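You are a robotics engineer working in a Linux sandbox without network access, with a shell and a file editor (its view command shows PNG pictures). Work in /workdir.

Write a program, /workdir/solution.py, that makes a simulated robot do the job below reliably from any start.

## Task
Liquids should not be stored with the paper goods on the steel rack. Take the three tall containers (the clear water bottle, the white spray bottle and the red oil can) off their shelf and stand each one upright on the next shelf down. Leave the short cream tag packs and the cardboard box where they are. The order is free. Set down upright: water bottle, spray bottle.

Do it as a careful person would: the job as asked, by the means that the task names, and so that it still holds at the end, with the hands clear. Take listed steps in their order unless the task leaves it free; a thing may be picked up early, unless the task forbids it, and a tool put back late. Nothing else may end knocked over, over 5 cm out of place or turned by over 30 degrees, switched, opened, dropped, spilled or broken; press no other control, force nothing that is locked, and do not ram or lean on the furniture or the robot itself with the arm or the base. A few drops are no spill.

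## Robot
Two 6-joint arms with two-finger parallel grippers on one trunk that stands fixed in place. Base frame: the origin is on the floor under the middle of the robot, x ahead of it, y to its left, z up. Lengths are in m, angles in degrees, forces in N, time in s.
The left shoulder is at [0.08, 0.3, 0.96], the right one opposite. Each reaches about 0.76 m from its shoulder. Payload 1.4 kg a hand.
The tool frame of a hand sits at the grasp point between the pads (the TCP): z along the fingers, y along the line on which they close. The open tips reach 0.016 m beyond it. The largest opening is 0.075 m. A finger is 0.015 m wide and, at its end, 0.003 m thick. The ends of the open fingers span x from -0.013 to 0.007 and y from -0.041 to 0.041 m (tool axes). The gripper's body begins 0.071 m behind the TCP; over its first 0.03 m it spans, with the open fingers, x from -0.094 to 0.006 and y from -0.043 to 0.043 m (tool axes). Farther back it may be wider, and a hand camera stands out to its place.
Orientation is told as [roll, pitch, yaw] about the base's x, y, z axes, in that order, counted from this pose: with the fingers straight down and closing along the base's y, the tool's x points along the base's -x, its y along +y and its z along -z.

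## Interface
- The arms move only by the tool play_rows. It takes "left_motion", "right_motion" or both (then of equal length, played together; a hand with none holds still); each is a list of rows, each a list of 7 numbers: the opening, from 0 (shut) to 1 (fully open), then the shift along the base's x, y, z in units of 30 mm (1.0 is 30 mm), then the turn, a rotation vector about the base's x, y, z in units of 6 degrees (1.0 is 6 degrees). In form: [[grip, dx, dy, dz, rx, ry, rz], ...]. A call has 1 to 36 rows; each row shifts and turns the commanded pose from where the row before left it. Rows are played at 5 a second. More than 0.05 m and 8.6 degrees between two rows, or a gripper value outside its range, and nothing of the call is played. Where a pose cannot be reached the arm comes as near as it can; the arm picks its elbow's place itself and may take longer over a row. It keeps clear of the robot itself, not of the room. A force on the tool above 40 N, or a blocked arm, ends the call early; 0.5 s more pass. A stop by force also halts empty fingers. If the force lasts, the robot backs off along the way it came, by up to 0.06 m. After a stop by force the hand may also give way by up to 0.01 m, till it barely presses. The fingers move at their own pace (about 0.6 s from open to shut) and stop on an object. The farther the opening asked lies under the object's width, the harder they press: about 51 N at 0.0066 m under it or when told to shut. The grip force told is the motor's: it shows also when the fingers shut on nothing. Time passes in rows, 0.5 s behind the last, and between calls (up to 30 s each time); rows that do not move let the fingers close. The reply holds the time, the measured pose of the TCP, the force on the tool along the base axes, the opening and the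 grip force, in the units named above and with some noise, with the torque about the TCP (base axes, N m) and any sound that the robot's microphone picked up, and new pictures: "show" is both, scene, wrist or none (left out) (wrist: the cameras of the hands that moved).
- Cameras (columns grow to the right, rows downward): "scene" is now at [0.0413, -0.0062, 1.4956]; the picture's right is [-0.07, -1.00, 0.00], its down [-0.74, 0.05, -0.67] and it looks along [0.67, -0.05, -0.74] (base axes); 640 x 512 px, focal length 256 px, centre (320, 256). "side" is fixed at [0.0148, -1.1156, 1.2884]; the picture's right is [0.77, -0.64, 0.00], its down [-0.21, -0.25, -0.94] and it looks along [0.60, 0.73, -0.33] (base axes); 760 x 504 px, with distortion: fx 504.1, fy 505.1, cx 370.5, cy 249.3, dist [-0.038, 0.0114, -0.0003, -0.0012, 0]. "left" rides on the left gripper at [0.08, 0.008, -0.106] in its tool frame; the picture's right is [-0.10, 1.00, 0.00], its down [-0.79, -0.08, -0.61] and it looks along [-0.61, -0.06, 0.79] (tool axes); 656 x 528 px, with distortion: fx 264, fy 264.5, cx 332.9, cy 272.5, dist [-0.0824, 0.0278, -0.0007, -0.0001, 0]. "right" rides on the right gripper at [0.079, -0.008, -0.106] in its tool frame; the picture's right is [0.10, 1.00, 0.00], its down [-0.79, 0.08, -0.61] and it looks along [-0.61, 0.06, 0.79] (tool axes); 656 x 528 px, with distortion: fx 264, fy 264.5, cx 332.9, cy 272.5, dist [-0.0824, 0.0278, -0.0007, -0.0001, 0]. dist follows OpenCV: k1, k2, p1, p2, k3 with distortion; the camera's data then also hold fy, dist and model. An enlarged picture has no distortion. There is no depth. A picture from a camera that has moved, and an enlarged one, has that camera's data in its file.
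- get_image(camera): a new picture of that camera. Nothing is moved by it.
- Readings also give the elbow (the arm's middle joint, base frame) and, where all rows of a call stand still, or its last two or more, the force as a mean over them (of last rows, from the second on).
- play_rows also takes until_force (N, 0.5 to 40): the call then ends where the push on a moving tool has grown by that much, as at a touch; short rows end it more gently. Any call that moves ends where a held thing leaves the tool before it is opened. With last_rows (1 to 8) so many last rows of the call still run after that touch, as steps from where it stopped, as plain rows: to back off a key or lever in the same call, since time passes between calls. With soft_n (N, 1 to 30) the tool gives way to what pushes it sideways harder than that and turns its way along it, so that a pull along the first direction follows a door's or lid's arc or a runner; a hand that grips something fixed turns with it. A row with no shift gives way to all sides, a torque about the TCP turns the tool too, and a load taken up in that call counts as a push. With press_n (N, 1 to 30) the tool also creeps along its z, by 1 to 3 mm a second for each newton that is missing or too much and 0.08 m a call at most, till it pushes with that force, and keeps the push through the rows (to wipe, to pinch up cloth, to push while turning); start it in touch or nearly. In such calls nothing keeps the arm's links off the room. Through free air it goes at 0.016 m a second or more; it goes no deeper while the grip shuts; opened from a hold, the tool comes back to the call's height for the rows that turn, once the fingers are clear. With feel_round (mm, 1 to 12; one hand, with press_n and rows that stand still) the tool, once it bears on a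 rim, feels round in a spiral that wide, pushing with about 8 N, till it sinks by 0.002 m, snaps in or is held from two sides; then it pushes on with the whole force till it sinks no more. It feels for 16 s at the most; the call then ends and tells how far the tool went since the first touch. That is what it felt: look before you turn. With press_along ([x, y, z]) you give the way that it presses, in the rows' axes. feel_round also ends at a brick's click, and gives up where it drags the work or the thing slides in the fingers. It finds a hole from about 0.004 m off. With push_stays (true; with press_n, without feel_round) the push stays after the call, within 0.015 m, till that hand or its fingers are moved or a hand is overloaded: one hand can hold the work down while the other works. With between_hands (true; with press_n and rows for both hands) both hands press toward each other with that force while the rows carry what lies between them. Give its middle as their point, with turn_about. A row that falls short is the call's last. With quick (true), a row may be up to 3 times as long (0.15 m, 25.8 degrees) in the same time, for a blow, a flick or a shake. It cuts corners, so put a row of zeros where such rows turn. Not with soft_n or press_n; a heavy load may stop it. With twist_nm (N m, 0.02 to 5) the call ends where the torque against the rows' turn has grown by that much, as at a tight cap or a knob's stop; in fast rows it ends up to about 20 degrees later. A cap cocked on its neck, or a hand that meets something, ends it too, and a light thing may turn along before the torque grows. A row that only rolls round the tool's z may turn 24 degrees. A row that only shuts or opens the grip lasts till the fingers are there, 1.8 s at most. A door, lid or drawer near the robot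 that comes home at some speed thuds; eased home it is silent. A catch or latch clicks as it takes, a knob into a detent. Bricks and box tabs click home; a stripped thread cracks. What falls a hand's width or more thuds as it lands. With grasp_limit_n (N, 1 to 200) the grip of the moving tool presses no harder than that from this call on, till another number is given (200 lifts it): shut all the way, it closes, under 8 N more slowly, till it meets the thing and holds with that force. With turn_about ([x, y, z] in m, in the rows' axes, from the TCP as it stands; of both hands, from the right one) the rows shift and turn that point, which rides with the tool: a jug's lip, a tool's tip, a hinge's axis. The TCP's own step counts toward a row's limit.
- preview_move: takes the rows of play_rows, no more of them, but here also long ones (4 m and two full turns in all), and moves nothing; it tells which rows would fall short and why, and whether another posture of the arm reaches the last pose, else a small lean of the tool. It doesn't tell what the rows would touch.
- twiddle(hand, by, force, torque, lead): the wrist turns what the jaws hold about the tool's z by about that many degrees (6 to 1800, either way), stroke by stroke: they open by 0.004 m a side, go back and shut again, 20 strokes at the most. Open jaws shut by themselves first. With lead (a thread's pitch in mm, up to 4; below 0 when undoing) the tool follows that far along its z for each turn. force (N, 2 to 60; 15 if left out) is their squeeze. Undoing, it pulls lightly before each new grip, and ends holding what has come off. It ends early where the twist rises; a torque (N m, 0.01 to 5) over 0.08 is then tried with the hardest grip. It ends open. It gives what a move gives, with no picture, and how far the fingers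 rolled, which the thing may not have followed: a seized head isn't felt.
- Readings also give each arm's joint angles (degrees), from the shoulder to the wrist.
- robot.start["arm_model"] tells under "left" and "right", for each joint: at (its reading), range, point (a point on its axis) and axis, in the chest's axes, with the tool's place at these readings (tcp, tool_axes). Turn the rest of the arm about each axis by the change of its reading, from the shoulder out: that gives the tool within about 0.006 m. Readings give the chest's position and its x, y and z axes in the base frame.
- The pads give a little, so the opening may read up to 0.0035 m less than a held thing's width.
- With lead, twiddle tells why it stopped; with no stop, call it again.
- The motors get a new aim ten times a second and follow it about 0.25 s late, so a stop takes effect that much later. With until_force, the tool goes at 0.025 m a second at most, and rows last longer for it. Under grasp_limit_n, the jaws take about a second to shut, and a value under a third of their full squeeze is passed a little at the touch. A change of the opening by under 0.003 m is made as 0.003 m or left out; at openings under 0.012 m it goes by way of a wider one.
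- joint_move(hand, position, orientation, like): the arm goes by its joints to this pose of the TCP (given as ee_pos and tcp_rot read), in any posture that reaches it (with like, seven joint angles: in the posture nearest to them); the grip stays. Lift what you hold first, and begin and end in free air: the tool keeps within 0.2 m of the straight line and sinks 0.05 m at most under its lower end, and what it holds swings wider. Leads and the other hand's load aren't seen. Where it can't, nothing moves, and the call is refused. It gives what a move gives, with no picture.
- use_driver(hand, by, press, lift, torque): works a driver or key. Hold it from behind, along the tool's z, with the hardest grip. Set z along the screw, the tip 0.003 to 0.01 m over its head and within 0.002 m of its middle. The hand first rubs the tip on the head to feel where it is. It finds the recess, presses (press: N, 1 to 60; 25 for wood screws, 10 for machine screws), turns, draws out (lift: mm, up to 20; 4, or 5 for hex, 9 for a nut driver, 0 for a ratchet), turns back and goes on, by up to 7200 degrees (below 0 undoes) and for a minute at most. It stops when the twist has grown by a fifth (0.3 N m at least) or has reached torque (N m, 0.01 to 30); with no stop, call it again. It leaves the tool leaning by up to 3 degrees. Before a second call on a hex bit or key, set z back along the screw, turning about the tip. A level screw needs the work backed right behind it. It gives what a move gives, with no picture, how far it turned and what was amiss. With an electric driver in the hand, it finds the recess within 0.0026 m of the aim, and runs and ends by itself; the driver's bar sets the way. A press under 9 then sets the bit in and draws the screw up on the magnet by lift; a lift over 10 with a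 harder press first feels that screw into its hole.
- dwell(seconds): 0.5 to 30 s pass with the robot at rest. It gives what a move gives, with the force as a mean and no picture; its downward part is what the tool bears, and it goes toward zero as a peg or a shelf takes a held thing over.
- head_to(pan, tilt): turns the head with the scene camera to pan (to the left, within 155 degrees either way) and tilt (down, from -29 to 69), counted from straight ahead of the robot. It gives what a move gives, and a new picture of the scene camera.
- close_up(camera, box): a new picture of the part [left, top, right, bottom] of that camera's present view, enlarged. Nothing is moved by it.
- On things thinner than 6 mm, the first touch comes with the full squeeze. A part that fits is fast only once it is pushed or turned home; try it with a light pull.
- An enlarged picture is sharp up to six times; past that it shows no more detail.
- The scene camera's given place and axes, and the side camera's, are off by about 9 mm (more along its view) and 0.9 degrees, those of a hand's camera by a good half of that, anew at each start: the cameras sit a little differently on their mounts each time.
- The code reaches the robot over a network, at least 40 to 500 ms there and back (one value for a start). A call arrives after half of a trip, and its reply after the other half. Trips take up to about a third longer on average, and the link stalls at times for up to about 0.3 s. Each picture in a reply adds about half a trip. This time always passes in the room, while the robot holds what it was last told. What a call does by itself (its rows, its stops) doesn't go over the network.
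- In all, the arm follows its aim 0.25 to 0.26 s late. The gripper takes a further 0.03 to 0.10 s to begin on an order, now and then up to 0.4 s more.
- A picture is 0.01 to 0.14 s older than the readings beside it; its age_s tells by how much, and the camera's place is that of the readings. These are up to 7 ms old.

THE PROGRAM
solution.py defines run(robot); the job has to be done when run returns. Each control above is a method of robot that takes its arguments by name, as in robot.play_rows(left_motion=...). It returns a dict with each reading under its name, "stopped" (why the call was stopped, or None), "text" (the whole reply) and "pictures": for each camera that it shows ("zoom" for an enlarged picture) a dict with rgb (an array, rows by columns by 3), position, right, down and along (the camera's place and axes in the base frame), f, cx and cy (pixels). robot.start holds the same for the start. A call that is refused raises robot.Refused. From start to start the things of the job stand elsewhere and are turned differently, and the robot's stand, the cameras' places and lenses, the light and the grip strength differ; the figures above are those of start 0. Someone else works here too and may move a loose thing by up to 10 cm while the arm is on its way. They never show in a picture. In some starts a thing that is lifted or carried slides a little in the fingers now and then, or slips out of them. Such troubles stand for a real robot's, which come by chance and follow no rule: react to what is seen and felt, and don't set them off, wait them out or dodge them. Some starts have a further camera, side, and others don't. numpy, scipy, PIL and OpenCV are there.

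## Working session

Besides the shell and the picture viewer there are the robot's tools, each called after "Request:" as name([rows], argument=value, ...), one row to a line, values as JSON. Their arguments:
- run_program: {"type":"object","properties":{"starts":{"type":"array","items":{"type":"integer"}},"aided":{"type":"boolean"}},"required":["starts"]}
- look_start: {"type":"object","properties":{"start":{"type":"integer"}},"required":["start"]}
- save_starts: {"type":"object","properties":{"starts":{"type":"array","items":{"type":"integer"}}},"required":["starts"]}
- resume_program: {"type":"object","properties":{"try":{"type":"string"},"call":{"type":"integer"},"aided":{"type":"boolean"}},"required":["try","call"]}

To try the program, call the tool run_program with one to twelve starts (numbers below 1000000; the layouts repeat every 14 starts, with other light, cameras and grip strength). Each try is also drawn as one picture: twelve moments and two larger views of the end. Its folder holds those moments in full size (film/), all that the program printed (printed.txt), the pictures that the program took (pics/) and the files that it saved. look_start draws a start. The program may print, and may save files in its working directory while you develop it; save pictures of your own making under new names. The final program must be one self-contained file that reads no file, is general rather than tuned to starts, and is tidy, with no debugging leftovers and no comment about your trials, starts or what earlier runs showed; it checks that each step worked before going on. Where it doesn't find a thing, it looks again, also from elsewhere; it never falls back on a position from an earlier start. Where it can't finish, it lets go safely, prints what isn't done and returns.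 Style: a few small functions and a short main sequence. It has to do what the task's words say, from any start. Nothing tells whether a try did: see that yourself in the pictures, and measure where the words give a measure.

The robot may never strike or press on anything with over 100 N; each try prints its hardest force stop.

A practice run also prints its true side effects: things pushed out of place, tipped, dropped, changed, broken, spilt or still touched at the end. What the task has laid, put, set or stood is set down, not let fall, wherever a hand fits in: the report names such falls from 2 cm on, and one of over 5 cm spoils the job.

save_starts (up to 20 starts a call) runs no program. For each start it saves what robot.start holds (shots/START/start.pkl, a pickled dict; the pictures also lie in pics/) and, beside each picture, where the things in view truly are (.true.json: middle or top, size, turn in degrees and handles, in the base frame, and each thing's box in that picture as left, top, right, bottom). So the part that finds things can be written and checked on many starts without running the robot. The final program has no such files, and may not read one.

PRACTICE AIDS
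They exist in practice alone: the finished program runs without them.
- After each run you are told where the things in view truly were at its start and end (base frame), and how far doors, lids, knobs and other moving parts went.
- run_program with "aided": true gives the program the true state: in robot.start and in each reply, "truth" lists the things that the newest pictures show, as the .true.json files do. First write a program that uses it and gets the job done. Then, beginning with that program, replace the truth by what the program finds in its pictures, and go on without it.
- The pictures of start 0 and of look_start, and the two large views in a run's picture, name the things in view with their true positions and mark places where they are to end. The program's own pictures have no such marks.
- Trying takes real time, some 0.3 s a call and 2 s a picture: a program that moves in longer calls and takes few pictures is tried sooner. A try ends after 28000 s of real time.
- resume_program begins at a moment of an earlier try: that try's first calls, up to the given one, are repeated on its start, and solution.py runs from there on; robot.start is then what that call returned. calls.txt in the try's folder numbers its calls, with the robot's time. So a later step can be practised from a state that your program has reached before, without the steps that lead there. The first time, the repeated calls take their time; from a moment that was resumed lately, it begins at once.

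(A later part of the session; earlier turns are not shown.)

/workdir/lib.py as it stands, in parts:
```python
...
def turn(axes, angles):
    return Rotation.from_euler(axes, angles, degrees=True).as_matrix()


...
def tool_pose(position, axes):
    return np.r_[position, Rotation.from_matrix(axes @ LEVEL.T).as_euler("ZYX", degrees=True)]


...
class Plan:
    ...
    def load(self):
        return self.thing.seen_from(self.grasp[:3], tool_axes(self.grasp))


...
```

Request:
run_program(starts=[100,101,102,103,104,105,106,107,108,109,110,111], aided=true)

```text
start 100: the program ran to its end; ended at 149 s after 46 calls; force stops 0; side effects: none; picture: runs/021_start100/film.png
truly, at the start (base frame, m): water bottle middle [0.632, 0.206, 1.054], turned -140.0 degrees; fourth rack shelf top [0.715, -0.15, 0.524], turned -90.0 degrees; spray bottle middle [0.589, 0.057, 1.083], turned -128.0 degrees; oil can middle [0.657, -0.07, 1.041], turned -178.0 degrees; small tag pack middle [0.58, 0.317, 0.966], turned -3.0 degrees; small tag pack middle [0.58, 0.402, 0.966], turned -4.0 degrees; extra large tag pack middle [0.58, -0.193, 0.966], turned 3.0 degrees; lid middle [0.632, 0.206, 1.158], turned -140.0 degrees
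truly, at the end (base frame, m): water bottle middle [0.621, 0.186, 0.63], turned -128.0 degrees; fourth rack shelf top [0.715, -0.15, 0.524], turned -90.0 degrees; spray bottle middle [0.631, 0.009, 0.659], turned -161.0 degrees; oil can middle [0.633, -0.194, 0.617], turned -150.0 degrees; small tag pack middle [0.58, 0.317, 0.966], turned -3.0 degrees; small tag pack middle [0.58, 0.402, 0.966], turned -4.0 degrees; extra large tag pack middle [0.58, -0.193, 0.966], turned 3.0 degrees; packing carton middle [0.677, -0.532, 1.008], turned -90.0 degrees; masking tape middle [0.576, 0.342, 1.384], turned -76.0 degrees
truly, parts that move: spray bottle trigger turns from 0 (shut) to 20 (open) degrees: -0 at the start, -0 to -0 on the way, -0 at the end; cardboard box left flap turns from -90 (shut) to 60 (open) degrees: 7 at the start, 7 to 7 on the way, 7 at the end; cardboard box front flap turns from -90 (shut) to 60 (open) degrees: 6 at the start, 6 to 6 on the way, 6 at the end
water bottle: stands on the lower shelf
spray bottle: stands on the lower shelf
oil can: stands on the lower shelf

start 101: the program ran to its end; ended at 175 s after 52 calls; force stops 0; side effects: spray tipped; spray on the floor; spray was dropped, not set down; spray bottle was let fall 70 cm into its place; picture: runs/021_start101/film.png
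truly, at the start (base frame, m): water bottle middle [0.593, 0.158, 1.054], turned 135.0 degrees; fourth rack shelf top [0.715, -0.1, 0.524], turned -90.0 degrees; spray bottle middle [0.7, 0.035, 1.083], turned -104.0 degrees; oil can middle [0.633, -0.131, 1.041], turned -11.0 degrees; small tag pack middle [0.58, 0.333, 0.966], turned -4.0 degrees; small tag pack middle [0.58, 0.248, 0.966], turned -3.0 degrees; extra large tag pack middle [0.58, -0.262, 0.966], turned 3.0 degrees; lid middle [0.593, 0.158, 1.158], turned 135.0 degrees; packing carton middle [0.677, -0.482, 1.008], turned -90.0 degrees; hand brush middle [0.59, -0.4, 0.563], turned -90.0 degrees
truly, at the end (base frame, m): water bottle middle [0.608, 0.181, 0.63], turned 88.0 degrees; fourth rack shelf top [0.715, -0.1, 0.524], turned -90.0 degrees; spray bottle middle [0.282, 0.067, 0.044], turned -12.0 degrees; oil can middle [0.625, -0.097, 0.617], turned -67.0 degrees; small tag pack middle [0.58, 0.333, 0.966], turned -4.0 degrees; small tag pack middle [0.58, 0.248, 0.966], turned -3.0 degrees; extra large tag pack middle [0.58, -0.262, 0.966], turned 3.0 degrees; packing carton middle [0.677, -0.482, 1.008], turned -90.0 degrees; masking tape middle [0.576, 0.392, 1.384], turned -76.0 degrees
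truly, parts that move: spray bottle trigger turns from 0 (shut) to 20 (open) degrees: -0 at the start, -0 to -0 on the way, -0 at the end
water bottle: stands on the lower shelf
spray bottle: NOT DONE, is not seen standing on the lower shelf
oil can: stands on the lower shelf

start 102: the program ran to its end; ended at 149 s after 46 calls; force stops 0; side effects: none; picture: runs/021_start102/film.png
truly, at the start (base frame, m): water bottle middle [0.572, 0.178, 1.054], turned 129.0 degrees; fourth rack shelf top [0.715, -0.15, 0.524], turned -90.0 degrees; spray bottle middle [0.635, 0.018, 1.083], turned 88.0 degrees; oil can middle [0.584, -0.12, 1.041], turned -2.0 degrees; small tag pack middle [0.617, 0.265, 0.966], turned -3.0 degrees; small tag pack middle [0.617, 0.35, 0.966], turned -4.0 degrees; extra large tag pack middle [0.617, -0.245, 0.966], turned 3.0 degrees; lid middle [0.572, 0.178, 1.158], turned 129.0 degrees
truly, at the end (base frame, m): water bottle middle [0.614, 0.144, 0.63], turned 143.0 degrees; fourth rack shelf top [0.715, -0.15, 0.524], turned -90.0 degrees; spray bottle middle [0.627, -0.041, 0.659], turned 143.0 degrees; oil can middle [0.496, -0.034, 0.617], turned -45.0 degrees; small tag pack middle [0.617, 0.35, 0.966], turned -4.0 degrees; small tag pack middle [0.617, 0.265, 0.966], turned -3.0 degrees; extra large tag pack middle [0.617, -0.245, 0.966], turned 3.0 degrees; masking tape middle [0.576, 0.342, 1.384], turned -76.0 degrees; duct tape middle [0.575, 0.171, 1.396], turned -84.0 degrees; packing carton middle [0.677, -0.532, 1.008], turned -90.0 degrees
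truly, parts that move: spray bottle trigger turns from 0 (shut) to 20 (open) degrees: -0 at the start, -0 to -0 on the way, -0 at the end
water bottle: stands on the lower shelf
spray bottle: stands on the lower shelf
oil can: NOT DONE, is not seen standing on the lower shelf

start 103: the program ran to its end; ended at 145 s after 45 calls; force stops 0; side effects: none; picture: runs/021_start103/film.png
truly, at the start (base frame, m): water bottle middle [0.669, 0.084, 1.054], turned 123.0 degrees; fourth rack shelf top [0.715, -0.15, 0.524], turned -90.0 degrees; spray bottle middle [0.602, -0.02, 1.083], turned 164.0 degrees; oil can middle [0.584, -0.129, 1.041], turned -179.0 degrees; small tag pack middle [0.58, 0.308, 0.966], turned -4.0 degrees; extra large tag pack middle [0.58, -0.287, 0.966], turned 3.0 degrees; small tag pack middle [0.58, 0.223, 0.966], turned -3.0 degrees
truly, at the end (base frame, m): water bottle middle [0.585, 0.268, 0.63], turned 172.0 degrees; fourth rack shelf top [0.715, -0.15, 0.524], turned -90.0 degrees; spray bottle middle [0.638, 0.067, 0.659], turned 169.0 degrees; oil can middle [0.624, -0.184, 0.617], turned 165.0 degrees; extra large tag pack middle [0.58, -0.287, 0.966], turned 3.0 degrees; small tag pack middle [0.58, 0.308, 0.966], turned -4.0 degrees; small tag pack middle [0.58, 0.223, 0.966], turned -3.0 degrees; lid middle [0.585, 0.268, 0.734], turned 172.0 degrees; packing carton middle [0.677, -0.532, 1.008], turned -90.0 degrees; masking tape middle [0.576, 0.342, 1.384], turned -76.0 degrees
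truly, parts that move: spray bottle trigger turns from 0 (shut) to 20 (open) degrees: -0 at the start, -0 to -0 on the way, -0 at the end; cardboard box left flap turns from -90 (shut) to 60 (open) degrees: 7 at the start, 7 to 7 on the way, 7 at the end; cardboard box front flap turns from -90 (shut) to 60 (open) degrees: 6 at the start, 6 to 6 on the way, 6 at the end
water bottle: stands on the lower shelf
spray bottle: stands on the lower shelf
oil can: stands on the lower shelf

start 104: the program ran to its end; ended at 147 s after 45 calls; force stops 0; side effects: none; picture: runs/021_start104/film.png
truly, at the start (base frame, m): water bottle middle [0.694, 0.177, 1.054], turned 109.0 degrees; fourth rack shelf top [0.715, -0.15, 0.524], turned -90.0 degrees; spray bottle middle [0.567, 0.109, 1.083], turned 148.0 degrees; oil can middle [0.605, -0.053, 1.041], turned -17.0 degrees; small tag pack middle [0.58, 0.345, 0.966], turned -3.0 degrees; small tag pack middle [0.58, 0.43, 0.966], turned -4.0 degrees; extra large tag pack middle [0.58, -0.165, 0.966], turned 3.0 degrees
truly, at the end (base frame, m): water bottle middle [0.623, 0.203, 0.63], turned 79.0 degrees; fourth rack shelf top [0.715, -0.15, 0.524], turned -90.0 degrees; spray bottle middle [0.636, -0.012, 0.659], turned 170.0 degrees; oil can middle [0.63, -0.153, 0.617], turned -37.0 degrees; small tag pack middle [0.58, 0.345, 0.966], turned -3.0 degrees; extra large tag pack middle [0.58, -0.165, 0.966], turned 3.0 degrees; small tag pack middle [0.58, 0.43, 0.966], turned -4.0 degrees; packing carton middle [0.677, -0.532, 1.008], turned -90.0 degrees
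truly, parts that move: spray bottle trigger turns from 0 (shut) to 20 (open) degrees: -0 at the start, -0 to -0 on the way, -0 at the end
water bottle: stands on the lower shelf
spray bottle: stands on the lower shelf
oil can: stands on the lower shelf

start 105: the program ran to its end; ended at 163 s after 47 calls; force stops 0; side effects: none; picture: runs/021_start105/film.png
truly, at the start (base frame, m): water bottle middle [0.527, 0.14, 1.054], turned -137.0 degrees; fourth rack shelf top [0.715, -0.15, 0.524], turned -90.0 degrees; spray bottle middle [0.642, 0.13, 1.083], turned 173.0 degrees; oil can middle [0.593, -0.049, 1.041], turned 3.0 degrees; small tag pack middle [0.58, 0.329, 0.966], turned -3.0 degrees; small tag pack middle [0.58, 0.414, 0.966], turned -4.0 degrees; extra large tag pack middle [0.58, -0.181, 0.966], turned 3.0 degrees; lid middle [0.527, 0.14, 1.158], turned -137.0 degrees
truly, at the end (base frame, m): water bottle middle [0.588, 0.21, 0.63], turned -108.0 degrees; fourth rack shelf top [0.715, -0.15, 0.524], turned -90.0 degrees; spray bottle middle [0.637, 0.022, 0.659], turned -171.0 degrees; oil can middle [0.625, -0.131, 0.617], turned -31.0 degrees; small tag pack middle [0.58, 0.329, 0.966], turned -3.0 degrees; small tag pack middle [0.58, 0.414, 0.966], turned -4.0 degrees; extra large tag pack middle [0.58, -0.181, 0.966], turned 3.0 degrees; packing carton middle [0.677, -0.532, 1.008], turned -90.0 degrees; lid middle [0.588, 0.21, 0.734], turned -108.0 degrees; masking tape middle [0.576, 0.342, 1.384], turned -76.0 degrees
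truly, parts that move: spray bottle trigger turns from 0 (shut) to 20 (open) degrees: -0 at the start, -0 to -0 on the way, -0 at the end
water bottle: stands on the lower shelf
spray bottle: stands on the lower shelf
oil can: stands on the lower shelf

start 106: the program ran to its end; ended at 151 s after 46 calls; force stops 0; side effects: none; picture: runs/021_start106/film.png
truly, at the start (base frame, m): water bottle middle [0.563, 0.094, 1.054], turned -144.0 degrees; fourth rack shelf top [0.715, -0.2, 0.524], turned -90.0 degrees; spray bottle middle [0.677, -0.036, 1.083], turned -64.0 degrees; oil can middle [0.579, -0.179, 1.041], turned 7.0 degrees; extra large tag pack middle [0.58, -0.328, 0.966], turned 3.0 degrees; small tag pack middle [0.58, 0.267, 0.966], turned -4.0 degrees; small tag pack middle [0.58, 0.182, 0.966], turned -3.0 degrees; lid middle [0.563, 0.094, 1.158], turned -144.0 degrees
truly, at the end (base frame, m): water bottle middle [0.62, 0.179, 0.63], turned -127.0 degrees; fourth rack shelf top [0.715, -0.2, 0.524], turned -90.0 degrees; spray bottle middle [0.67, 0.031, 0.659], turned -108.0 degrees; oil can middle [0.588, -0.152, 0.617], turned 60.0 degrees; extra large tag pack middle [0.58, -0.328, 0.966], turned 3.0 degrees; small tag pack middle [0.58, 0.267, 0.966], turned -4.0 degrees; small tag pack middle [0.58, 0.182, 0.966], turned -3.0 degrees; masking tape middle [0.576, 0.292, 1.384], turned -76.0 degrees
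truly, parts that move: spray bottle trigger turns from 0 (shut) to 20 (open) degrees: -0 at the start, -0 to -0 on the way, -0 at the end
water bottle: stands on the lower shelf
spray bottle: stands on the lower shelf
oil can: stands on the lower shelf

start 107: the program ran to its end; ended at 150 s after 45 calls; force stops 0; side effects: none; picture: runs/021_start107/film.png
truly, at the start (base frame, m): water bottle middle [0.544, 0.154, 1.054], turned -172.0 degrees; fourth rack shelf top [0.715, -0.2, 0.524], turned -90.0 degrees; spray bottle middle [0.647, 0.029, 1.083], turned 33.0 degrees; oil can middle [0.631, -0.161, 1.041], turned -178.0 degrees; small tag pack middle [0.58, 0.341, 0.966], turned -4.0 degrees; small tag pack middle [0.58, 0.256, 0.966], turned -3.0 degrees; extra large tag pack middle [0.58, -0.254, 0.966], turned 3.0 degrees; lid middle [0.544, 0.154, 1.158], turned -172.0 degrees
truly, at the end (base frame, m): water bottle middle [0.615, 0.239, 0.63], turned -143.0 degrees; fourth rack shelf top [0.715, -0.2, 0.524], turned -90.0 degrees; spray bottle middle [0.662, 0.034, 0.659], turned -2.0 degrees; oil can middle [0.62, -0.148, 0.617], turned 165.0 degrees; small tag pack middle [0.58, 0.341, 0.966], turned -4.0 degrees; small tag pack middle [0.58, 0.256, 0.966], turned -3.0 degrees; extra large tag pack middle [0.58, -0.254, 0.966], turned 3.0 degrees; masking tape middle [0.576, 0.292, 1.384], turned -76.0 degrees; lid middle [0.615, 0.239, 0.734], turned -143.0 degrees
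truly, parts that move: spray bottle trigger turns from 0 (shut) to 20 (open) degrees: -0 at the start, -0 to -0 on the way, -0 at the end; cardboard box left flap turns from -90 (shut) to 60 (open) degrees: 7 at the start, 7 to 7 on the way, 7 at the end
water bottle: stands on the lower shelf
spray bottle: stands on the lower shelf
oil can: stands on the lower shelf

start 108: the program ran to its end; ended at 211 s after 68 calls; force stops 3, the hardest at 47 N; side effects: water bottle tipped; picture: runs/021_start108/film.png
truly, at the start (base frame, m): water bottle middle [0.686, 0.326, 1.054], turned 38.0 degrees; fourth rack shelf top [0.715, -0.1, 0.524], turned -90.0 degrees; spray bottle middle [0.622, 0.148, 1.083], turned 3.0 degrees; oil can middle [0.576, 0.021, 1.041], turned 171.0 degrees; small tag pack middle [0.58, 0.391, 0.966], turned -3.0 degrees; small tag pack middle [0.58, 0.476, 0.966], turned -4.0 degrees; extra large tag pack middle [0.58, -0.119, 0.966], turned 3.0 degrees; spray bottle trigger middle [0.585, 0.146, 1.173], turned to -0.0 degrees (shut 0.0, open 20.0); packing carton middle [0.677, -0.482, 1.008], turned -90.0 degrees; hand brush middle [0.59, -0.4, 0.563], turned -90.0 degrees
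truly, at the end (base frame, m): water bottle middle [0.626, 0.314, 0.979], turned 124.0 degrees; fourth rack shelf top [0.715, -0.1, 0.524], turned -90.0 degrees; spray bottle middle [0.655, 0.012, 0.659], turned 15.0 degrees; oil can middle [0.659, -0.111, 0.617], turned -165.0 degrees; small tag pack middle [0.58, 0.391, 0.966], turned -3.0 degrees; small tag pack middle [0.58, 0.476, 0.966], turned -4.0 degrees; extra large tag pack middle [0.58, -0.119, 0.966], turned 3.0 degrees; packing carton middle [0.677, -0.482, 1.008], turned -90.0 degrees; lid middle [0.713, 0.369, 0.978], turned 124.0 degrees
truly, parts that move: spray bottle trigger turns from 0 (shut) to 20 (open) degrees: -0 at the start, -0 to -0 on the way, -0 at the end; cardboard box left flap turns from -90 (shut) to 60 (open) degrees: 7 at the start, 7 to 7 on the way, 7 at the end
water bottle: NOT DONE, is not seen standing on the lower shelf
spray bottle: stands on the lower shelf
oil can: stands on the lower shelf

start 109: the program ran to its end; ended at 168 s after 46 calls; force stops 0; side effects: none; picture: runs/021_start109/film.png
truly, at the start (base frame, m): water bottle middle [0.707, 0.054, 1.054], turned -80.0 degrees; fourth rack shelf top [0.715, -0.2, 0.524], turned -90.0 degrees; spray bottle middle [0.64, -0.118, 1.083], turned -16.0 degrees; oil can middle [0.625, -0.253, 1.041], turned 13.0 degrees; small tag pack middle [0.58, 0.228, 0.966], turned -4.0 degrees; extra large tag pack middle [0.58, -0.367, 0.966], turned 3.0 degrees; small tag pack middle [0.58, 0.143, 0.966], turned -3.0 degrees
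truly, at the end (base frame, m): water bottle middle [0.59, 0.264, 0.63], turned -31.0 degrees; fourth rack shelf top [0.715, -0.2, 0.524], turned -90.0 degrees; spray bottle middle [0.608, 0.037, 0.659], turned -15.0 degrees; oil can middle [0.66, -0.057, 0.617], turned 6.0 degrees; extra large tag pack middle [0.58, -0.367, 0.966], turned 3.0 degrees; small tag pack middle [0.58, 0.228, 0.966], turned -4.0 degrees; small tag pack middle [0.58, 0.143, 0.966], turned -3.0 degrees; lid middle [0.59, 0.264, 0.734], turned -31.0 degrees; masking tape middle [0.576, 0.292, 1.384], turned -76.0 degrees
truly, parts that move: spray bottle trigger turns from 0 (shut) to 20 (open) degrees: -0 at the start, -0 to -0 on the way, -0 at the end
water bottle: stands on the lower shelf
spray bottle: stands on the lower shelf
oil can: stands on the lower shelf

start 110: the program ran to its end; ended at 162 s after 45 calls; force stops 0; side effects: none; picture: runs/021_start110/film.png
truly, at the start (base frame, m): water bottle middle [0.548, 0.212, 1.054], turned 163.0 degrees; fourth rack shelf top [0.715, -0.1, 0.524], turned -90.0 degrees; spray bottle middle [0.577, 0.041, 1.083], turned 10.0 degrees; oil can middle [0.603, -0.083, 1.041], turned -158.0 degrees; small tag pack middle [0.624, 0.315, 0.966], turned -3.0 degrees; small tag pack middle [0.624, 0.4, 0.966], turned -4.0 degrees; extra large tag pack middle [0.624, -0.195, 0.966], turned 3.0 degrees; lid middle [0.548, 0.212, 1.158], turned 163.0 degrees; packing carton middle [0.677, -0.482, 1.008], turned -90.0 degrees; hand brush middle [0.59, -0.4, 0.563], turned -90.0 degrees
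truly, at the end (base frame, m): water bottle middle [0.643, 0.242, 0.63], turned 136.0 degrees; fourth rack shelf top [0.715, -0.1, 0.524], turned -90.0 degrees; spray bottle middle [0.645, 0.063, 0.659], turned 0.0 degrees; oil can middle [0.655, -0.146, 0.617], turned 166.0 degrees; small tag pack middle [0.624, 0.315, 0.966], turned -3.0 degrees; extra large tag pack middle [0.624, -0.195, 0.966], turned 3.0 degrees; small tag pack middle [0.624, 0.4, 0.966], turned -4.0 degrees; packing carton middle [0.677, -0.482, 1.008], turned -90.0 degrees; masking tape middle [0.576, 0.392, 1.384], turned -76.0 degrees
truly, parts that move: spray bottle trigger turns from 0 (shut) to 20 (open) degrees: -0 at the start, -0 to -0 on the way, -0 at the end; cardboard box left flap turns from -90 (shut) to 60 (open) degrees: 7 at the start, 7 to 7 on the way, 7 at the end
water bottle: stands on the lower shelf
spray bottle: stands on the lower shelf
oil can: stands on the lower shelf

start 111: the program ran to its end; ended at 215 s after 73 calls; force stops 0; side effects: spray tipped; spray on the floor; spray was dropped, not set down; picture: runs/021_start111/film.png
truly, at the start (base frame, m): water bottle middle [0.694, 0.124, 1.054], turned 90.0 degrees; fourth rack shelf top [0.715, -0.15, 0.524], turned -90.0 degrees; spray bottle middle [0.595, 0.061, 1.083], turned 77.0 degrees; oil can middle [0.712, -0.122, 1.041], turned -154.0 degrees; small tag pack middle [0.63, 0.265, 0.966], turned -3.0 degrees; small tag pack middle [0.63, 0.35, 0.966], turned -4.0 degrees; extra large tag pack middle [0.63, -0.245, 0.966], turned 3.0 degrees
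truly, at the end (base frame, m): water bottle middle [0.689, 0.125, 1.054], turned 77.0 degrees; fourth rack shelf top [0.715, -0.15, 0.524], turned -90.0 degrees; spray bottle middle [0.248, 0.15, 0.027], turned 36.0 degrees; oil can middle [0.647, -0.139, 0.617], turned -138.0 degrees; small tag pack middle [0.63, 0.35, 0.966], turned -4.0 degrees; small tag pack middle [0.63, 0.265, 0.966], turned -3.0 degrees; extra large tag pack middle [0.63, -0.245, 0.966], turned 3.0 degrees; packing carton middle [0.677, -0.532, 1.008], turned -90.0 degrees; masking tape middle [0.576, 0.342, 1.384], turned -76.0 degrees; lid middle [0.689, 0.125, 1.158], turned 77.0 degrees
truly, parts that move: spray bottle trigger turns from 0 (shut) to 20 (open) degrees: -0 at the start, -0 to -0 on the way, -0 at the end; cardboard box left flap turns from -90 (shut) to 60 (open) degrees: 7 at the start, 7 to 7 on the way, 7 at the end
water bottle: NOT DONE, is not seen standing on the lower shelf
spray bottle: NOT DONE, is not seen standing on the lower shelf
oil can: stands on the lower shelf
```

```bash
cd /workdir && for s in 101 102 111; do echo == $s; grep -v "zoom\|^rack" runs/021_start$s/dev.txt | cut -c1-150; done
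```

```text
== 101
PLAN water bottle left (0, 0.102) [ 0.603  0.16   1.05  -0.97  18.     0.   ] cost 0.9 end [  0.627   0.18  -45.   ] 5.1s
    8 realign  sc 0.74 d [-15  -5  29  -2  -2  -1] lean 2 err [ -3   2  -3  -0   0  -0] w75.0 T [ -3  -5  29] y0 t0
    9 realign  sc 0.76 d [  1   2  -1  -0  -1  -2] lean 1 err [ -1  -1   2   1  -0   0] w75.0 T [ 13   3  -1] y0 t0
   10 realign  sc 0.74 d [  0  -2  -1   0  -1  -2] lean 1 err [  0  -1  -0  -0  -0  -0] w75.0 T [ 12   1  -1] y0 t0
  close_in True [  0   1   1  -0  -0  -0] bias [-14  -3  24  -3  -2  -1]
   12 deliver  sc 0.66 d [  6  -0   1   0  -2  -0] lean 3 err [ 10   1   7   0  -1   1] w58.0 T [ 19  -4  -3] y0 t4
   13 set_down sc 0.65 d [ -2   0   0   0  -1   0] lean 3 err [  3   3   2  -0   0  -0] w58.0 T [ 16  -5  -5] y0 t4
   17 transfer sc 0.74 d [-11  -1  -5   5   2   2] lean 6 err [  1   0  -8   0   0  -0] w75.0 T [ 18  23  -8] y0 t0
  => [0.626 0.204 0.524]
PLAN oil can left (-0.078, 0.183) [  0.592  -0.121   1.131  -5.859   2.    -90.   ] cost 1.3 end [  0.588  -0.052 -60.   ] 5.5s
   22 realign  sc 0.82 d [-10   4  33  -5  -2   2] lean 5 err [ -1   3   5   0   1   0] w44.1 T [  6  -9  34] y2 t0
   23 realign  sc 0.85 d [ -1   5  -0  -1  -1   2] lean 2 err [ -4  -2   3   0  -1  -1] w44.1 T [ 14   0  -0] y1 t0
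   24 realign  sc 0.83 d [ -3   2   1  -0  -1   1] lean 1 err [  0   1   2  -0  -0  -0] w44.1 T [ 11   1   1] y0 t0
  close_in True [  3  -0   2  -0  -0  -0] bias [-15   3  24   3  -2  -4]
   !! 25 MOVED oil can [0.633, -0.131, 1.041] [0.641, -0.132, 1.041] -11.0 -11.0 tilt 3
   26 deliver  sc 0.78 d [ 27  -1  -7   5   2   1] lean 4 err [  8  -5 -19   0   2  -0] w6.5 T [ 22  -6  -0] y1 t5
   27 set_down sc 0.83 d [  4   1  -1   5   0   1] lean 8 err [  7  -4   3  -0  -0   1] w6.3 T [ 26  -3  -4] y1 t3
   28 set_down sc 0.83 d [ -1  -1   0   2  -1  -0] lean 5 err [  4  -5   2  -1  -0   1] w6.3 T [ 23  -5  -5] y1 t2
   32 transfer sc 0.79 d [ -1 -21  -6   7   0  -2] lean 7 err [ -4   1 -15   0   1  -2] w44.3 T [ 26  -7  -8] y-1 t0
  => [ 0.66  -0.127  0.524]
PLAN spray bottle right (0, 0.188) [  0.704   0.033   1.136  25.942 -10.      0.   ] cost 4.3 end [0.627 0.06  0.   ] 5.6s
   36 realign  sc 0.85 d [-30  13  34   2  -4   0] lean 5 err [ -1  -5   2  -1  -0   0] w54.0 T [-21  10  34] y3 t0
   37 realign  sc 0.81 d [  3  -1  -1   1  -1  -0] lean 2 err [ -1   4   4   1  -1  -0] w54.0 T [ 10   7  -1] y2 t0
   38 realign  sc 0.72 d [  3  -5   0   0  -1   0] lean 1 err [ -1   2   1   0   0  -0] w54.0 T [ 13   2   0] y3 t0
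   39 realign  sc 0.79 d [ -1   1  -1   0  -1  -2] lean 1 err [  1  -1  -2  -0   0   0] w54.0 T [  7   4  -1] y0 t0
  close_in True [  2  -2  -1  -0   0   0] bias [-27  -4  26  -0  -4   2]
   !! 41 stopped in row 24 (right hand): the arm was blocked; the commanded pose is now the measured one None
   41 deliver  sc 0.58 d [ -0  -2  -2   0  -2  -3] lean 9 err [  0   0   0   0   0   0] w30.2 T [-11  -7  -3] y4 t14
   42 set_down sc 0.73 d [  5   2  -7  -2   4  -3] lean 11 err [-133  49  90   0   9  -0] w29.5 T [-21  14   0] y3 t11
   43 set_down sc 0.75 d [  0  -0   0  -0   0  -0] lean 12 err [ -8  18  22  -0   9  -1] w29.5 T [-24  16   0] y2 t11
   44 set_down sc 0.78 d [ -0   0   0   0  -0   0] lean 12 err [ -5  19  26  -1  10  -1] w29.5 T [-25  18   0] y3 t11
   45 set_down sc 0.77 d [ -0  -0  -0   0  -0   0] lean 11 err [ 32   2   3   0  10  -1] w29.5 T [-25  18   0] y3 t11
   50 transfer sc 0.03 d [-21   9  -6   3  -0   1] lean 3 err [  0   0   0   0   0   0] w54.3 T [ 98  92 734] y-122 t83
  => None
PLAN None 0.0s
== 102
PLAN water bottle left (0, 0.102) [ 0.56   0.182  1.05  -2.083 18.     0.   ] cost 1.1 end [ 0.605  0.15  15.   ] 5.8s
    8 realign  sc 0.77 d [ 13 -10  11   0   2   0] lean 2 err [ -1   1  -2  -0  -0   0] w75.0 T [ -4  -7  11] y0 t0
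    9 realign  sc 0.74 d [  2   7  -4  -0  -0  -2] lean 0 err [ -2  -1  -1   0   0   0] w75.0 T [ -9  10  -4] y0 t0
   10 realign  sc 0.80 d [ -0   2  -2   0  -0  -3] lean 0 err [ -1  -0   1   0   0   0] w75.0 T [-11   6  -2] y0 t0
  close_in True [ -1  -2   3   0   0   0] bias [ 14  -1   8  -1   1  -0]
   12 deliver  sc 0.65 d [  5  -1   1   0  -2   1] lean 2 err [  5   2   4   1  -2  -0] w58.0 T [-12  -8   5] y0 t2
   13 set_down sc 0.80 d [ -0  -1   1   0   1  -0] lean 2 err [  4  -1   4  -1  -1  -0] w58.0 T [ -5   5  -2] y0 t1
   17 transfer sc 0.83 d [-12  -5  -1  -0   2  -0] lean 2 err [  1   5  -8   0   0   1] w75.0 T [-18  -7  -1] y0 t0
  => [0.596 0.137 0.524]
PLAN spray bottle left (0, 0.188) [  0.618   0.022   1.136 -33.39   -6.      0.   ] cost 1.9 end [ 0.605 -0.03  15.   ] 6.0s
   22 realign  sc 0.84 d [ 10   1   4   1   1  -5] lean 2 err [ -1   4   1   1   0  -0] w54.0 T [-10   2   4] y-4 t0
   23 realign  sc 0.84 d [  2   0  -1   1  -0  -1] lean 1 err [ -1  -1   5  -1  -1  -0] w54.0 T [-14   1  -1] y-0 t0
   24 realign  sc 0.84 d [  1  -1  -2   0  -1  -0] lean 1 err [  0   0   1  -0   0  -0] w54.0 T [-15  -1  -2] y0 t0
  close_in True [  0   1   4  -0   0  -0] bias [ 15   0   2  -4   1   1]
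   26 deliver  sc 0.73 d [  2   0   2   2   2   4] lean 2 err [  9  -3 -13   1   1  -1] w30.2 T [-13   1   1] y-1 t1
   27 set_down sc 0.84 d [ -2  -2   0  -0  -0   3] lean 1 err [  3  -5   6   0  -0  -2] w30.2 T [-14  -4   0] y1 t1
   31 transfer sc 0.88 d [ -4   5  -2  -2   2  -2] lean 3 err [ -1   3 -14  -1   0   1] w54.3 T [-24 -12  -1] y-1 t0
  => [ 0.599 -0.05   0.524]
PLAN oil can left (-0.078, 0.183) [ 0.52  -0.116  1.131 -2.725  2.    90.   ] cost 6.1 end [  0.598  -0.141 -30.   ] 3.8s
   35 realign  sc 0.76 d [ 32 -10  -2   0   3  -2] lean 3 err [  3   4   4  -0   0  -0] w44.5 T [ 12 -10  -2] y-3 t0
   36 realign  sc 0.80 d [ -3   4  -1  -0  -0   0] lean 0 err [ -5  -2   3   0  -1  -1] w44.5 T [-13   5  -1] y-1 t0
   37 realign  sc 0.81 d [ -3   0   0   0  -0  -0] lean 1 err [  0  -1   1  -0   0   0] w44.5 T [-12   3   0] y-1 t0
  close_in True [  3  -2   2  -0   0   0] bias [ 27   0   5  -1   2  -0]
   !! 38 MOVED oil can [0.584, -0.12, 1.041] [0.591, -0.12, 1.041] -2.0 -2.0 tilt 2
   39 deliver  sc 0.81 d [  3   1   2   0  -3  -1] lean 2 err [  6  -2 -15   0   2  -1] w9.0 T [-25 -11   9] y-1 t4
   40 set_down sc 0.64 d [ -1  -0   1   1  -0   0] lean 2 err [  5   2  11  -0   0   0] w9.0 T [-14 -12   4] y-1 t1
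   44 transfer sc 0.26 d [  3  -0 -29   5  -3   5] lean 6 err [  1   1   3   0   1   0] w44.2 T [118 -64 -29] y5 t10
  => None
PLAN None 0.0s
== 111
PLAN spray bottle left (0, 0.188) [  0.589   0.069   1.136 -35.731  -6.      0.   ] cost 1.6 end [ 0.616 -0.06   0.   ] 6.1s
    8 realign  sc 0.80 d [ 35  15 -47  -3   8  -5] lean 8 err [  2   4  -1   1   0   0] w53.9 T [ -1   5 -45] y-2 t0
    9 realign  sc 0.85 d [ -0  -5   1  -1   2  -1] lean 2 err [ -2  -2   5  -1  -1  -0] w53.9 T [-18   1   1] y3 t0
   10 realign  sc 0.72 d [  1  -4  -1   0   0  -0] lean 0 err [ -0   0   2  -0  -0  -0] w53.9 T [ -9   1  -1] y3 t0
  close_in True [  2   4   3  -0  -0  -0] bias [ 35  -7 -31  -4   7  -3]
   12 deliver  sc 0.77 d [  2   3   2  -0   1   1] lean 2 err [  0  -1 -10   1   1  -2] w30.1 T [-16   6  11] y3 t4
   13 set_down sc 0.89 d [ -2  -1  -1   0   0   1] lean 6 err [-10   5 -24   0   4   3] w30.1 T [-44  36 -41] y6 t6
   14 set_down sc 0.87 d [  0   1  -0   0  -0  -0] lean 1 err [  4  -3  32  -0  -2  -2] w30.1 T [  7  -7  -9] y4 t7
   18 transfer sc 0.40 d [-25 -11  21   3   7  -5] lean 8 err [  3   5  12   1  -1   1] w54.2 T [  7  24  24] y21 t3
  => None
PLAN water bottle left (0, 0.102) [ 0.696  0.131  1.05  -1.594 18.     0.   ] cost 1.1 end [ 0.616  0.18  15.   ] 4.4s
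   24 realign  sc 0.76 d [ 21  -5 -36   3   9  -0] lean 10 err [ -1   4   3  -0   1   0] w75.0 T [ -4  12 -34] y0 t0
   25 realign  sc 0.74 d [  0   3   2   1   2  -2] lean 2 err [  1  -6   5   0  -1  -0] w75.0 T [ -1  11   2] y0 t0
   26 realign  sc 0.41 d [-18   2  -2   0  -2   1] lean 2 err [ -1  -0  -9   0   1   0] w75.0 T [-13   9  -2] y0 t0
  close_in False [ -1  -0  -9   0   1   0] bias [ 18   0 -19  -1   8   3]
  => None
PLAN water bottle left (0, 0.116) [ 0.694  0.131  1.064  0.17  18.     0.   ] cost 1.6 end [ 0.616  0.18  15.   ] 4.1s
   32 realign  sc 0.74 d [ 23  -5 -36   3   9   0] lean 10 err [ -8   4  -1  -0   1  -0] w75.0 T [ -4  13 -34] y0 t0
   33 realign  sc 0.74 d [  1   3   2   1   2   2] lean 2 err [  1  -4   6   0  -1  -0] w75.0 T [ -2  11   2] y0 t0
   !! 34 stopped in row 8 (left hand): the arm was blocked; the commanded pose is now the measured one None
  close_in False [-12  -1 -21   1   4   2] bias [ 20  -1 -19   2   7   3]
  => None
   !! 36 MOVED spray bottle [0.256, 0.145, 0.036] [0.248, 0.151, 0.027] 45.0 36.0 tilt 91
PLAN oil can right (0.003, 0.105) [ 0.682 -0.13   1.053 14.623 20.     0.   ] cost 1.7 end [ 0.614 -0.151 30.   ] 3.2s
   40 realign  sc 0.69 d [ 11  -3  -8  -3   1   1] lean 3 err [ -4  -3  -2  -1   0   0] w75.0 T [  6  -4  -7] y2 t0
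   41 realign  sc 0.73 d [ -1  -2   2  -1   1  -0] lean 1 err [  2   2   5   0  -1  -0] w75.0 T [ -6  -1   2] y1 t0
   42 realign  sc 0.68 d [ -1  -1   1  -0   1  -0] lean 1 err [ -0   2   3   0  -0   0] w75.0 T [ -7   2   1] y0 t0
  close_in True [  1   4   2   0  -0   0] bias [ 10  -6  -3  -0   1  -3]
   44 deliver  sc 0.77 d [ -1   4  -1  -0   0   1] lean 3 err [  4  -1  -8  -0   1   0] w38.7 T [ -6   0   3] y2 t3
   45 set_down sc 0.73 d [  2  -0   0   0   1  -1] lean 2 err [  5   0   3   0   0  -0] w38.7 T [ -7   5  -3] y0 t1
   49 transfer sc 0.72 d [  2   1  -1  -0  -0  -0] lean 0 err [ -5  -1 -14  -0   2   1] w75.0 T [ -5   7  -3] y0 t0
  => [ 0.624 -0.148  0.524]
PLAN water bottle left (0, 0.102) [ 0.694  0.131  1.05  -0.346 18.     0.   ] cost 2.7 end [ 0.616  0.18  15.   ] 1.9s
   53 realign  sc 0.74 d [ 21  -5 -36   3   9   1] lean 9 err [ -6   4  -4  -0   1  -0] w75.0 T [ -3  11 -34] y0 t0
   54 realign  sc 0.75 d [  1   4   2   1   2  -1] lean 2 err [ -1  -5   6   0  -1  -0] w75.0 T [ -2  12   2] y0 t0
   55 realign  sc 0.32 d [-10   2   3  -3  -5  -2] lean 6 err [ -1  -0 -11   0   2   1] w75.0 T [ -1   5   4] y0 t0
  close_in False [ -1  -0 -11   0   2   1] bias [ 19  -0 -19   1   8   3]
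  => None
PLAN water bottle left (0, 0.116) [ 0.695  0.131  1.064  1.111 18.     0.   ] cost 3.1 end [ 0.616  0.18  15.   ] 1.9s
   61 realign  sc 0.74 d [ 22  -5 -36   4   9  -0] lean 10 err [ -7   5  -6  -1   2   0] w75.0 T [ -5  13 -34] y0 t0
   62 realign  sc 0.74 d [  1   3   2   1   1   1] lean 2 err [  1  -4   6   0  -1   0] w75.0 T [ -1  11   2] y0 t0
   !! 63 stopped in row 8 (left hand): the arm was blocked; the commanded pose is now the measured one None
  close_in False [-11  -1 -41   1   5   3] bias [ 19  -1 -18   2   7   3]
  => None
PLAN water bottle left (0, 0.102) [ 0.695  0.131  1.05  -1.52  18.     0.   ] cost 4.1 end [ 0.616  0.18  15.   ] 1.8s
   69 realign  sc 0.76 d [ 21  -5 -36   3   9   0] lean 10 err [ -5   4  -1  -0   1  -0] w75.0 T [ -4  12 -34] y0 t0
   70 realign  sc 0.74 d [  0   3   2   1   2  -1] lean 2 err [ -1  -6   2   0  -1   0] w75.0 T [ -1  12   2] y0 t0
   71 realign  sc 0.35 d [  0  -6   6   1  -2   0] lean 2 err [ -0   0 -11   0   1   1] w75.0 T [  5   2   6] y0 t0
  close_in False [ -0   0 -11   0   1   1] bias [ 17  -0 -19  -0   8   3]
   !! 72 MOVED water bottle [0.693, 0.124, 1.054] [0.689, 0.125, 1.054] 87.0 77.0 tilt 0
  => None
```

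```bash
cd /workdir && echo == 108; grep -v "^rack" runs/021_start108/dev.txt | cut -c1-150 | tail -42
```

```text
== 108
  zoom water bottle 0.70 [0.679 0.32 ] -1 T [  9  -0   0] y0 t0
  zoom oil can      0.80 [0.555 0.022] 171 T [  4  -3  -0] y-0 t0
PLAN oil can right (0.003, 0.105) [ 0.552  0.022  1.053 -9.33  24.     0.   ] cost 1.0 end [ 0.623 -0.121 15.   ] 4.8s
   21 realign  sc 0.77 d [  1   8  -2   1   3   3] lean 3 err [  1  -2   1   0   0   0] w75.0 T [ -1   7  -2] y2 t0
   22 realign  sc 0.73 d [ -0  -3   2   0  -0  -1] lean 0 err [ -4   0  -0  -0  -0  -0] w75.0 T [  3  -5   1] y-1 t0
   23 realign  sc 0.66 d [ -2  -2  -2   1   1   1] lean 1 err [ -0   1   0   0   0   0] w75.0 T [  1  -3  -2] y0 t0
  close_in True [  1   2   2   0   0   0] bias [ -1   1   1   2   2   1]
   !! 24 MOVED oil can [0.576, 0.021, 1.041] [0.578, 0.025, 1.041] 171.0 171.0 tilt 0
   25 deliver  sc 0.73 d [ -1   4   1   0  -1   0] lean 1 err [  6   2  -3  -0   0   0] w39.3 T [ -1  -4   7] y-0 t5
   26 set_down sc 0.69 d [  2   0  -1  -0   1   2] lean 1 err [  8   2   8  -0  -1  -0] w39.3 T [  2   1   1] y2 t1
   30 transfer sc 0.75 d [  3   6   3  -1  -1   0] lean 1 err [ -4  -3 -13   0   2  -0] w75.0 T [  8   6   5] y2 t0
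  => [ 0.643 -0.112  0.524]
  zoom spray bottle 0.70 [0.626 0.144] 2 T [  0  -5   0] y-1 t0
  zoom water bottle 0.70 [0.679 0.319] 1 T [  9  -1   0] y0 t0
PLAN water bottle left (0, 0.116) [ 0.679  0.319  1.064 12.133 18.     0.   ] cost 1.4 end [  0.625   0.21  -30.   ] 5.3s
   35 realign  sc 0.77 d [-15  -0  32   0  -2   2] lean 2 err [ -8   0  -4  -1   1   0] w74.8 T [ -1  -3  32] y0 t0
   36 realign  sc 0.76 d [  2   5  -2  -0  -2  -2] lean 2 err [  1  -3   0   0  -0  -0] w74.8 T [ 14   5  -2] y0 t0
   37 realign  sc 0.81 d [ -1   0  -1   0  -1  -2] lean 1 err [  2  -0   3   0  -0  -0] w74.8 T [ 10   1  -1] y0 t0
  close_in True [  3  -0   4   0  -0  -0] bias [-14  -0  25   1  -3   0]
   !! 39 stopped in row 9 (left hand): the held thing left the tool; the commanded pose is now the measured one None
   40 deliver  sc 0.60 d [ 27  18 -66   3  -2   1] lean 20 err [ 24   8  23   6  -4  16] w30.0 T [ 38  21   1] y0 t19
   !! 41 stopped in row 8 (left hand): the force on the tool passed its limit at 47 N (the readings are from after the stop); the commanded pose is no
   !! 42 stopped in row 7 (left hand): the force on the tool passed its limit at 41 N (the readings are from after the stop); the commanded pose is no
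   !! 43 stopped in row 7 (left hand): the force on the tool passed its limit at 43 N (the readings are from after the stop); the commanded pose is no
  carry False w29.4 [  0   0   0   0   0   0]
   44 set_down sc 0.35 d [ -5  -3   8  -2   1   0] lean 11 err [  5   6   6  -2   1 -13] w29.6 T [ 93  -9 -40] y0 t58
   45 set_down sc 0.36 d [  8  -4   3  -3   2   0] lean 13 err [ -1  26  -4  -0   3  -8] w29.6 T [ 97 -13 -47] y0 t61
   46 set_down sc 0.31 d [  0  -3   6   2  -1   0] lean 8 err [ -1  32   3  -0   2  -8] w29.6 T [ 94   6 -49] y0 t61
   47 set_down sc 0.33 d [ -3  -3   7  -2   1   0] lean 12 err [ -3  32   4  -0   3  -8] w29.6 T [ 90  -5 -46] y0 t61
  => None
  zoom spray bottle 0.64 [0.624 0.144] 3 T [ -2  -4  -0] y-0 t0
  zoom water bottle 0.39 [0.61  0.141] 5 T [-16 -173  75] y0 t90
PLAN spray bottle left (-0.004, 0.188) [ 0.62   0.144  1.136  2.555 -6.     0.   ] cost 3.0 end [ 0.622 -0.001 15.   ] 3.5s
   57 realign  sc 0.82 d [-20   1  20  -2  -3   1] lean 3 err [ -5   2  -5  -0   1   0] w53.6 T [-15  -8  21] y0 t0
   58 realign  sc 0.79 d [  2   3  -1  -0  -1   0] lean 1 err [ -1  -2   4   1  -1  -0] w53.6 T [  3  -3  -1] y-0 t0
   59 realign  sc 0.76 d [  2   0  -1   0   0  -1] lean 0 err [ -1  -0   1  -0  -0   0] w53.6 T [ -1  -4  -1] y-2 t0
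  close_in True [ -3  -1   1  -0  -0   0] bias [-16   3  15   1  -2  -1]
   61 deliver  sc 0.73 d [ -1  -2  -0   1   1  -2] lean 3 err [  7   0  -2   0   1   0] w30.0 T [  9  -6  -2] y-3 t8
   62 set_down sc 0.74 d [  1   1   0  -1  -6   2] lean 5 err [  6  -2   4   0  -0  -1] w30.0 T [  5 -10  -5] y-1 t7
   66 transfer sc 0.84 d [ -5   1  -5  -2   2   0] lean 3 err [ -1   5 -12  -0   1   2] w54.2 T [-13 -22  -6] y-0 t0
  => [ 0.646 -0.009  0.524]
PLAN None 0.0s
```

```bash
cd /workdir && cat > lg.py <<'E'
import pickle,sys,numpy as np
from lib import *
np.set_printoptions(linewidth=200,precision=3,suppress=True)
run,side,a,b=sys.argv[1],sys.argv[2],int(sys.argv[3]),int(sys.argv[4])
import glob
L=pickle.load(open(glob.glob('runs/%s_start%s'%tuple(run.split(':')))[0]+'/log.pkl','rb'))
for e in L[a:b+1]:
    p=tool_pose(np.array(e[side+'_ee_pos']),turn('xyz',e[side+'_tcp_rot'])*(-1,1,-1))
    rows=np.array(e.get('args',{}).get(side+'_motion',[[0]*7]))
    ex=[l for l in e['text'].split('\n') if 'short' in l or 'reach' in l or 'limit' in l]
    print(e['n'],'%.1f'%e['clock'],p[:3],p[3:].round(1),'J',np.array(e[side+'_joint angles'])[[0,1,3,4,5,6]].round(0),'F',np.array(e[side+'_wrist_force']).round(0),'w%.1f'%(e[side+'_width']*1e3),len(rows),'sum',(rows[:,1:4].sum(0)*30).round(0),(e['stopped'] or '')[:60],[x[:200] for x in ex])
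E
python3 lg.py 021:101 right 39 50; python3 lg.py 020:3 right 25 30
```

```text
39 137.7 [0.679 0.027 1.161] [ 25.2 -13.4   2.6] J [ 28.  44.  60. -28.  93.   2.] F [-3. -1. -1.] w54.0 9 sum [ 5. -5. -1.]  []
40 140.4 [0.678 0.028 1.161] [ 25.4 -13.6   2.6] J [ 29.  44.  60. -28.  93.   2.] F [-6. -4. -1.] w31.2 5 sum [0. 0. 0.]  []
41 146.6 [0.38  0.116 1.144] [96.1 -9.5 11.3] J [ 36.  21. 100. -49.  31.  28.] F [ 1.  0. -5.] w30.2 24 sum [-320.   71.   96.] stopped in row 24 (right hand): the arm was blocked; the com []
42 152.0 [0.461 0.106 0.823] [-0.3 -4.1  1.9] J [ 60.  68.  95. -81. 150.  -5.] F [-4. -7. -1.] w29.5 34 sum [ 217.  -56. -459.]  ['right hand out of reach, approached as far as the arm can: row 19 (row 19: joint 4 at its end (1 is at the shoulder); short by 0.011 m and 3.0 degrees)']
43 155.1 [0.422 0.121 0.841] [-0.7 -4.   1.7] J [ 65.  64.  98. -82. 156.  -7.] F [  2.   3. -11.] w29.5 20 sum [-164.   46.   86.]  ['right hand out of reach, approached as far as the arm can: row 7 (row 7: joint 4 at its end (1 is at the shoulder); short by 0.011 m and 1.0 degrees)']
44 158.1 [0.385 0.136 0.864] [-1.3 -4.   2.1] J [ 70.  61.  98. -82. 161. -10.] F [  1.   4. -11.] w29.5 7 sum [-41.  14.  19.]  []
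45 160.0 [0.385 0.136 0.864] [-1.3 -4.   2.1] J [ 70.  61.  98. -82. 161. -10.] F [  2.   4. -11.] w29.5 7 sum [-37.  17.  23.]  ['right hand out of reach, approached as far as the arm can: row 1 (row 1: joint 4 at its end (1 is at the shoulder); short by 0.004 m and 1.0 degrees)']
46 162.2 [0.385 0.136 0.864] [-1.3 -4.   2.1] J [ 70.  61.  98. -82. 161. -10.] F [  2.   3. -12.] w29.5 3 sum [0. 0. 0.]  []
47 164.2 [0.412 0.136 0.866] [-1.4 -3.4  2. ] J [ 67.  61.  96. -76. 158.  -7.] F [-3. -4. -8.] w29.5 5 sum [32.  2.  3.]  []
48 165.9 [0.416 0.145 0.902] [-1.6 -6.3  8.8] J [ 67.  59.  94. -80. 158.  -7.] F [-1.  0. -3.] w37.4 3 sum [0. 0. 0.]  []
49 167.5 [0.416 0.147 0.912] [-1.6 -6.9 10.1] J [ 67.  58.  94. -81. 158.  -7.] F [-0.  0. -1.] w54.3 3 sum [0. 0. 0.]  []
25 76.6 [0.679 0.031 1.167] [13.5 -8.9  5. ] J [ 32.  47.  49. -16. 108.   2.] F [1. 1. 2.] w30.0 1 sum [0 0 0]  []
26 82.4 [0.387 0.049 1.149] [81.1 -2.5 13.1] J [ 30.   4. 110. -28.  39.  16.] F [ 0.  1. -6.] w30.0 1 sum [0 0 0] stopped in row 23 (right hand): the arm was blocked; the com []
27 84.8 [0.385 0.048 1.15 ] [81.2 -3.5 12.7] J [ 30.   3. 111. -30.  39.  17.] F [-0.  0. -6.] w30.0 1 sum [0 0 0] stopped in row 5 (right hand): the arm was blocked; the comm []
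28 87.2 [0.384 0.047 1.147] [81.  -3.3 13.2] J [ 30.   3. 112. -30.  39.  17.] F [ 0.  0. -6.] w30.0 1 sum [0 0 0] stopped in row 5 (right hand): the arm was blocked; the comm []
29 93.1 [0.678 0.031 1.167] [ 13.6 -11.9   5. ] J [ 32.  47.  53. -22. 108.   1.] F [10.  6.  4.] w30.0 1 sum [0 0 0]  []
30 95.1 [0.677 0.031 1.167] [ 13.7 -10.9   4.9] J [ 32.  46.  52. -20. 108.   1.] F [-2. -1. -4.] w30.0 1 sum [0 0 0]  []Traceback (most recent call last):
  File "/workdir/lg.py", line 8, in <module>
    p=tool_pose(np.array(e[side+'_ee_pos']),turn('xyz',e[side+'_tcp_rot'])*(-1,1,-1))
                         ~^^^^^^^^^^^^^^^^
KeyError: 'right_ee_pos'
```

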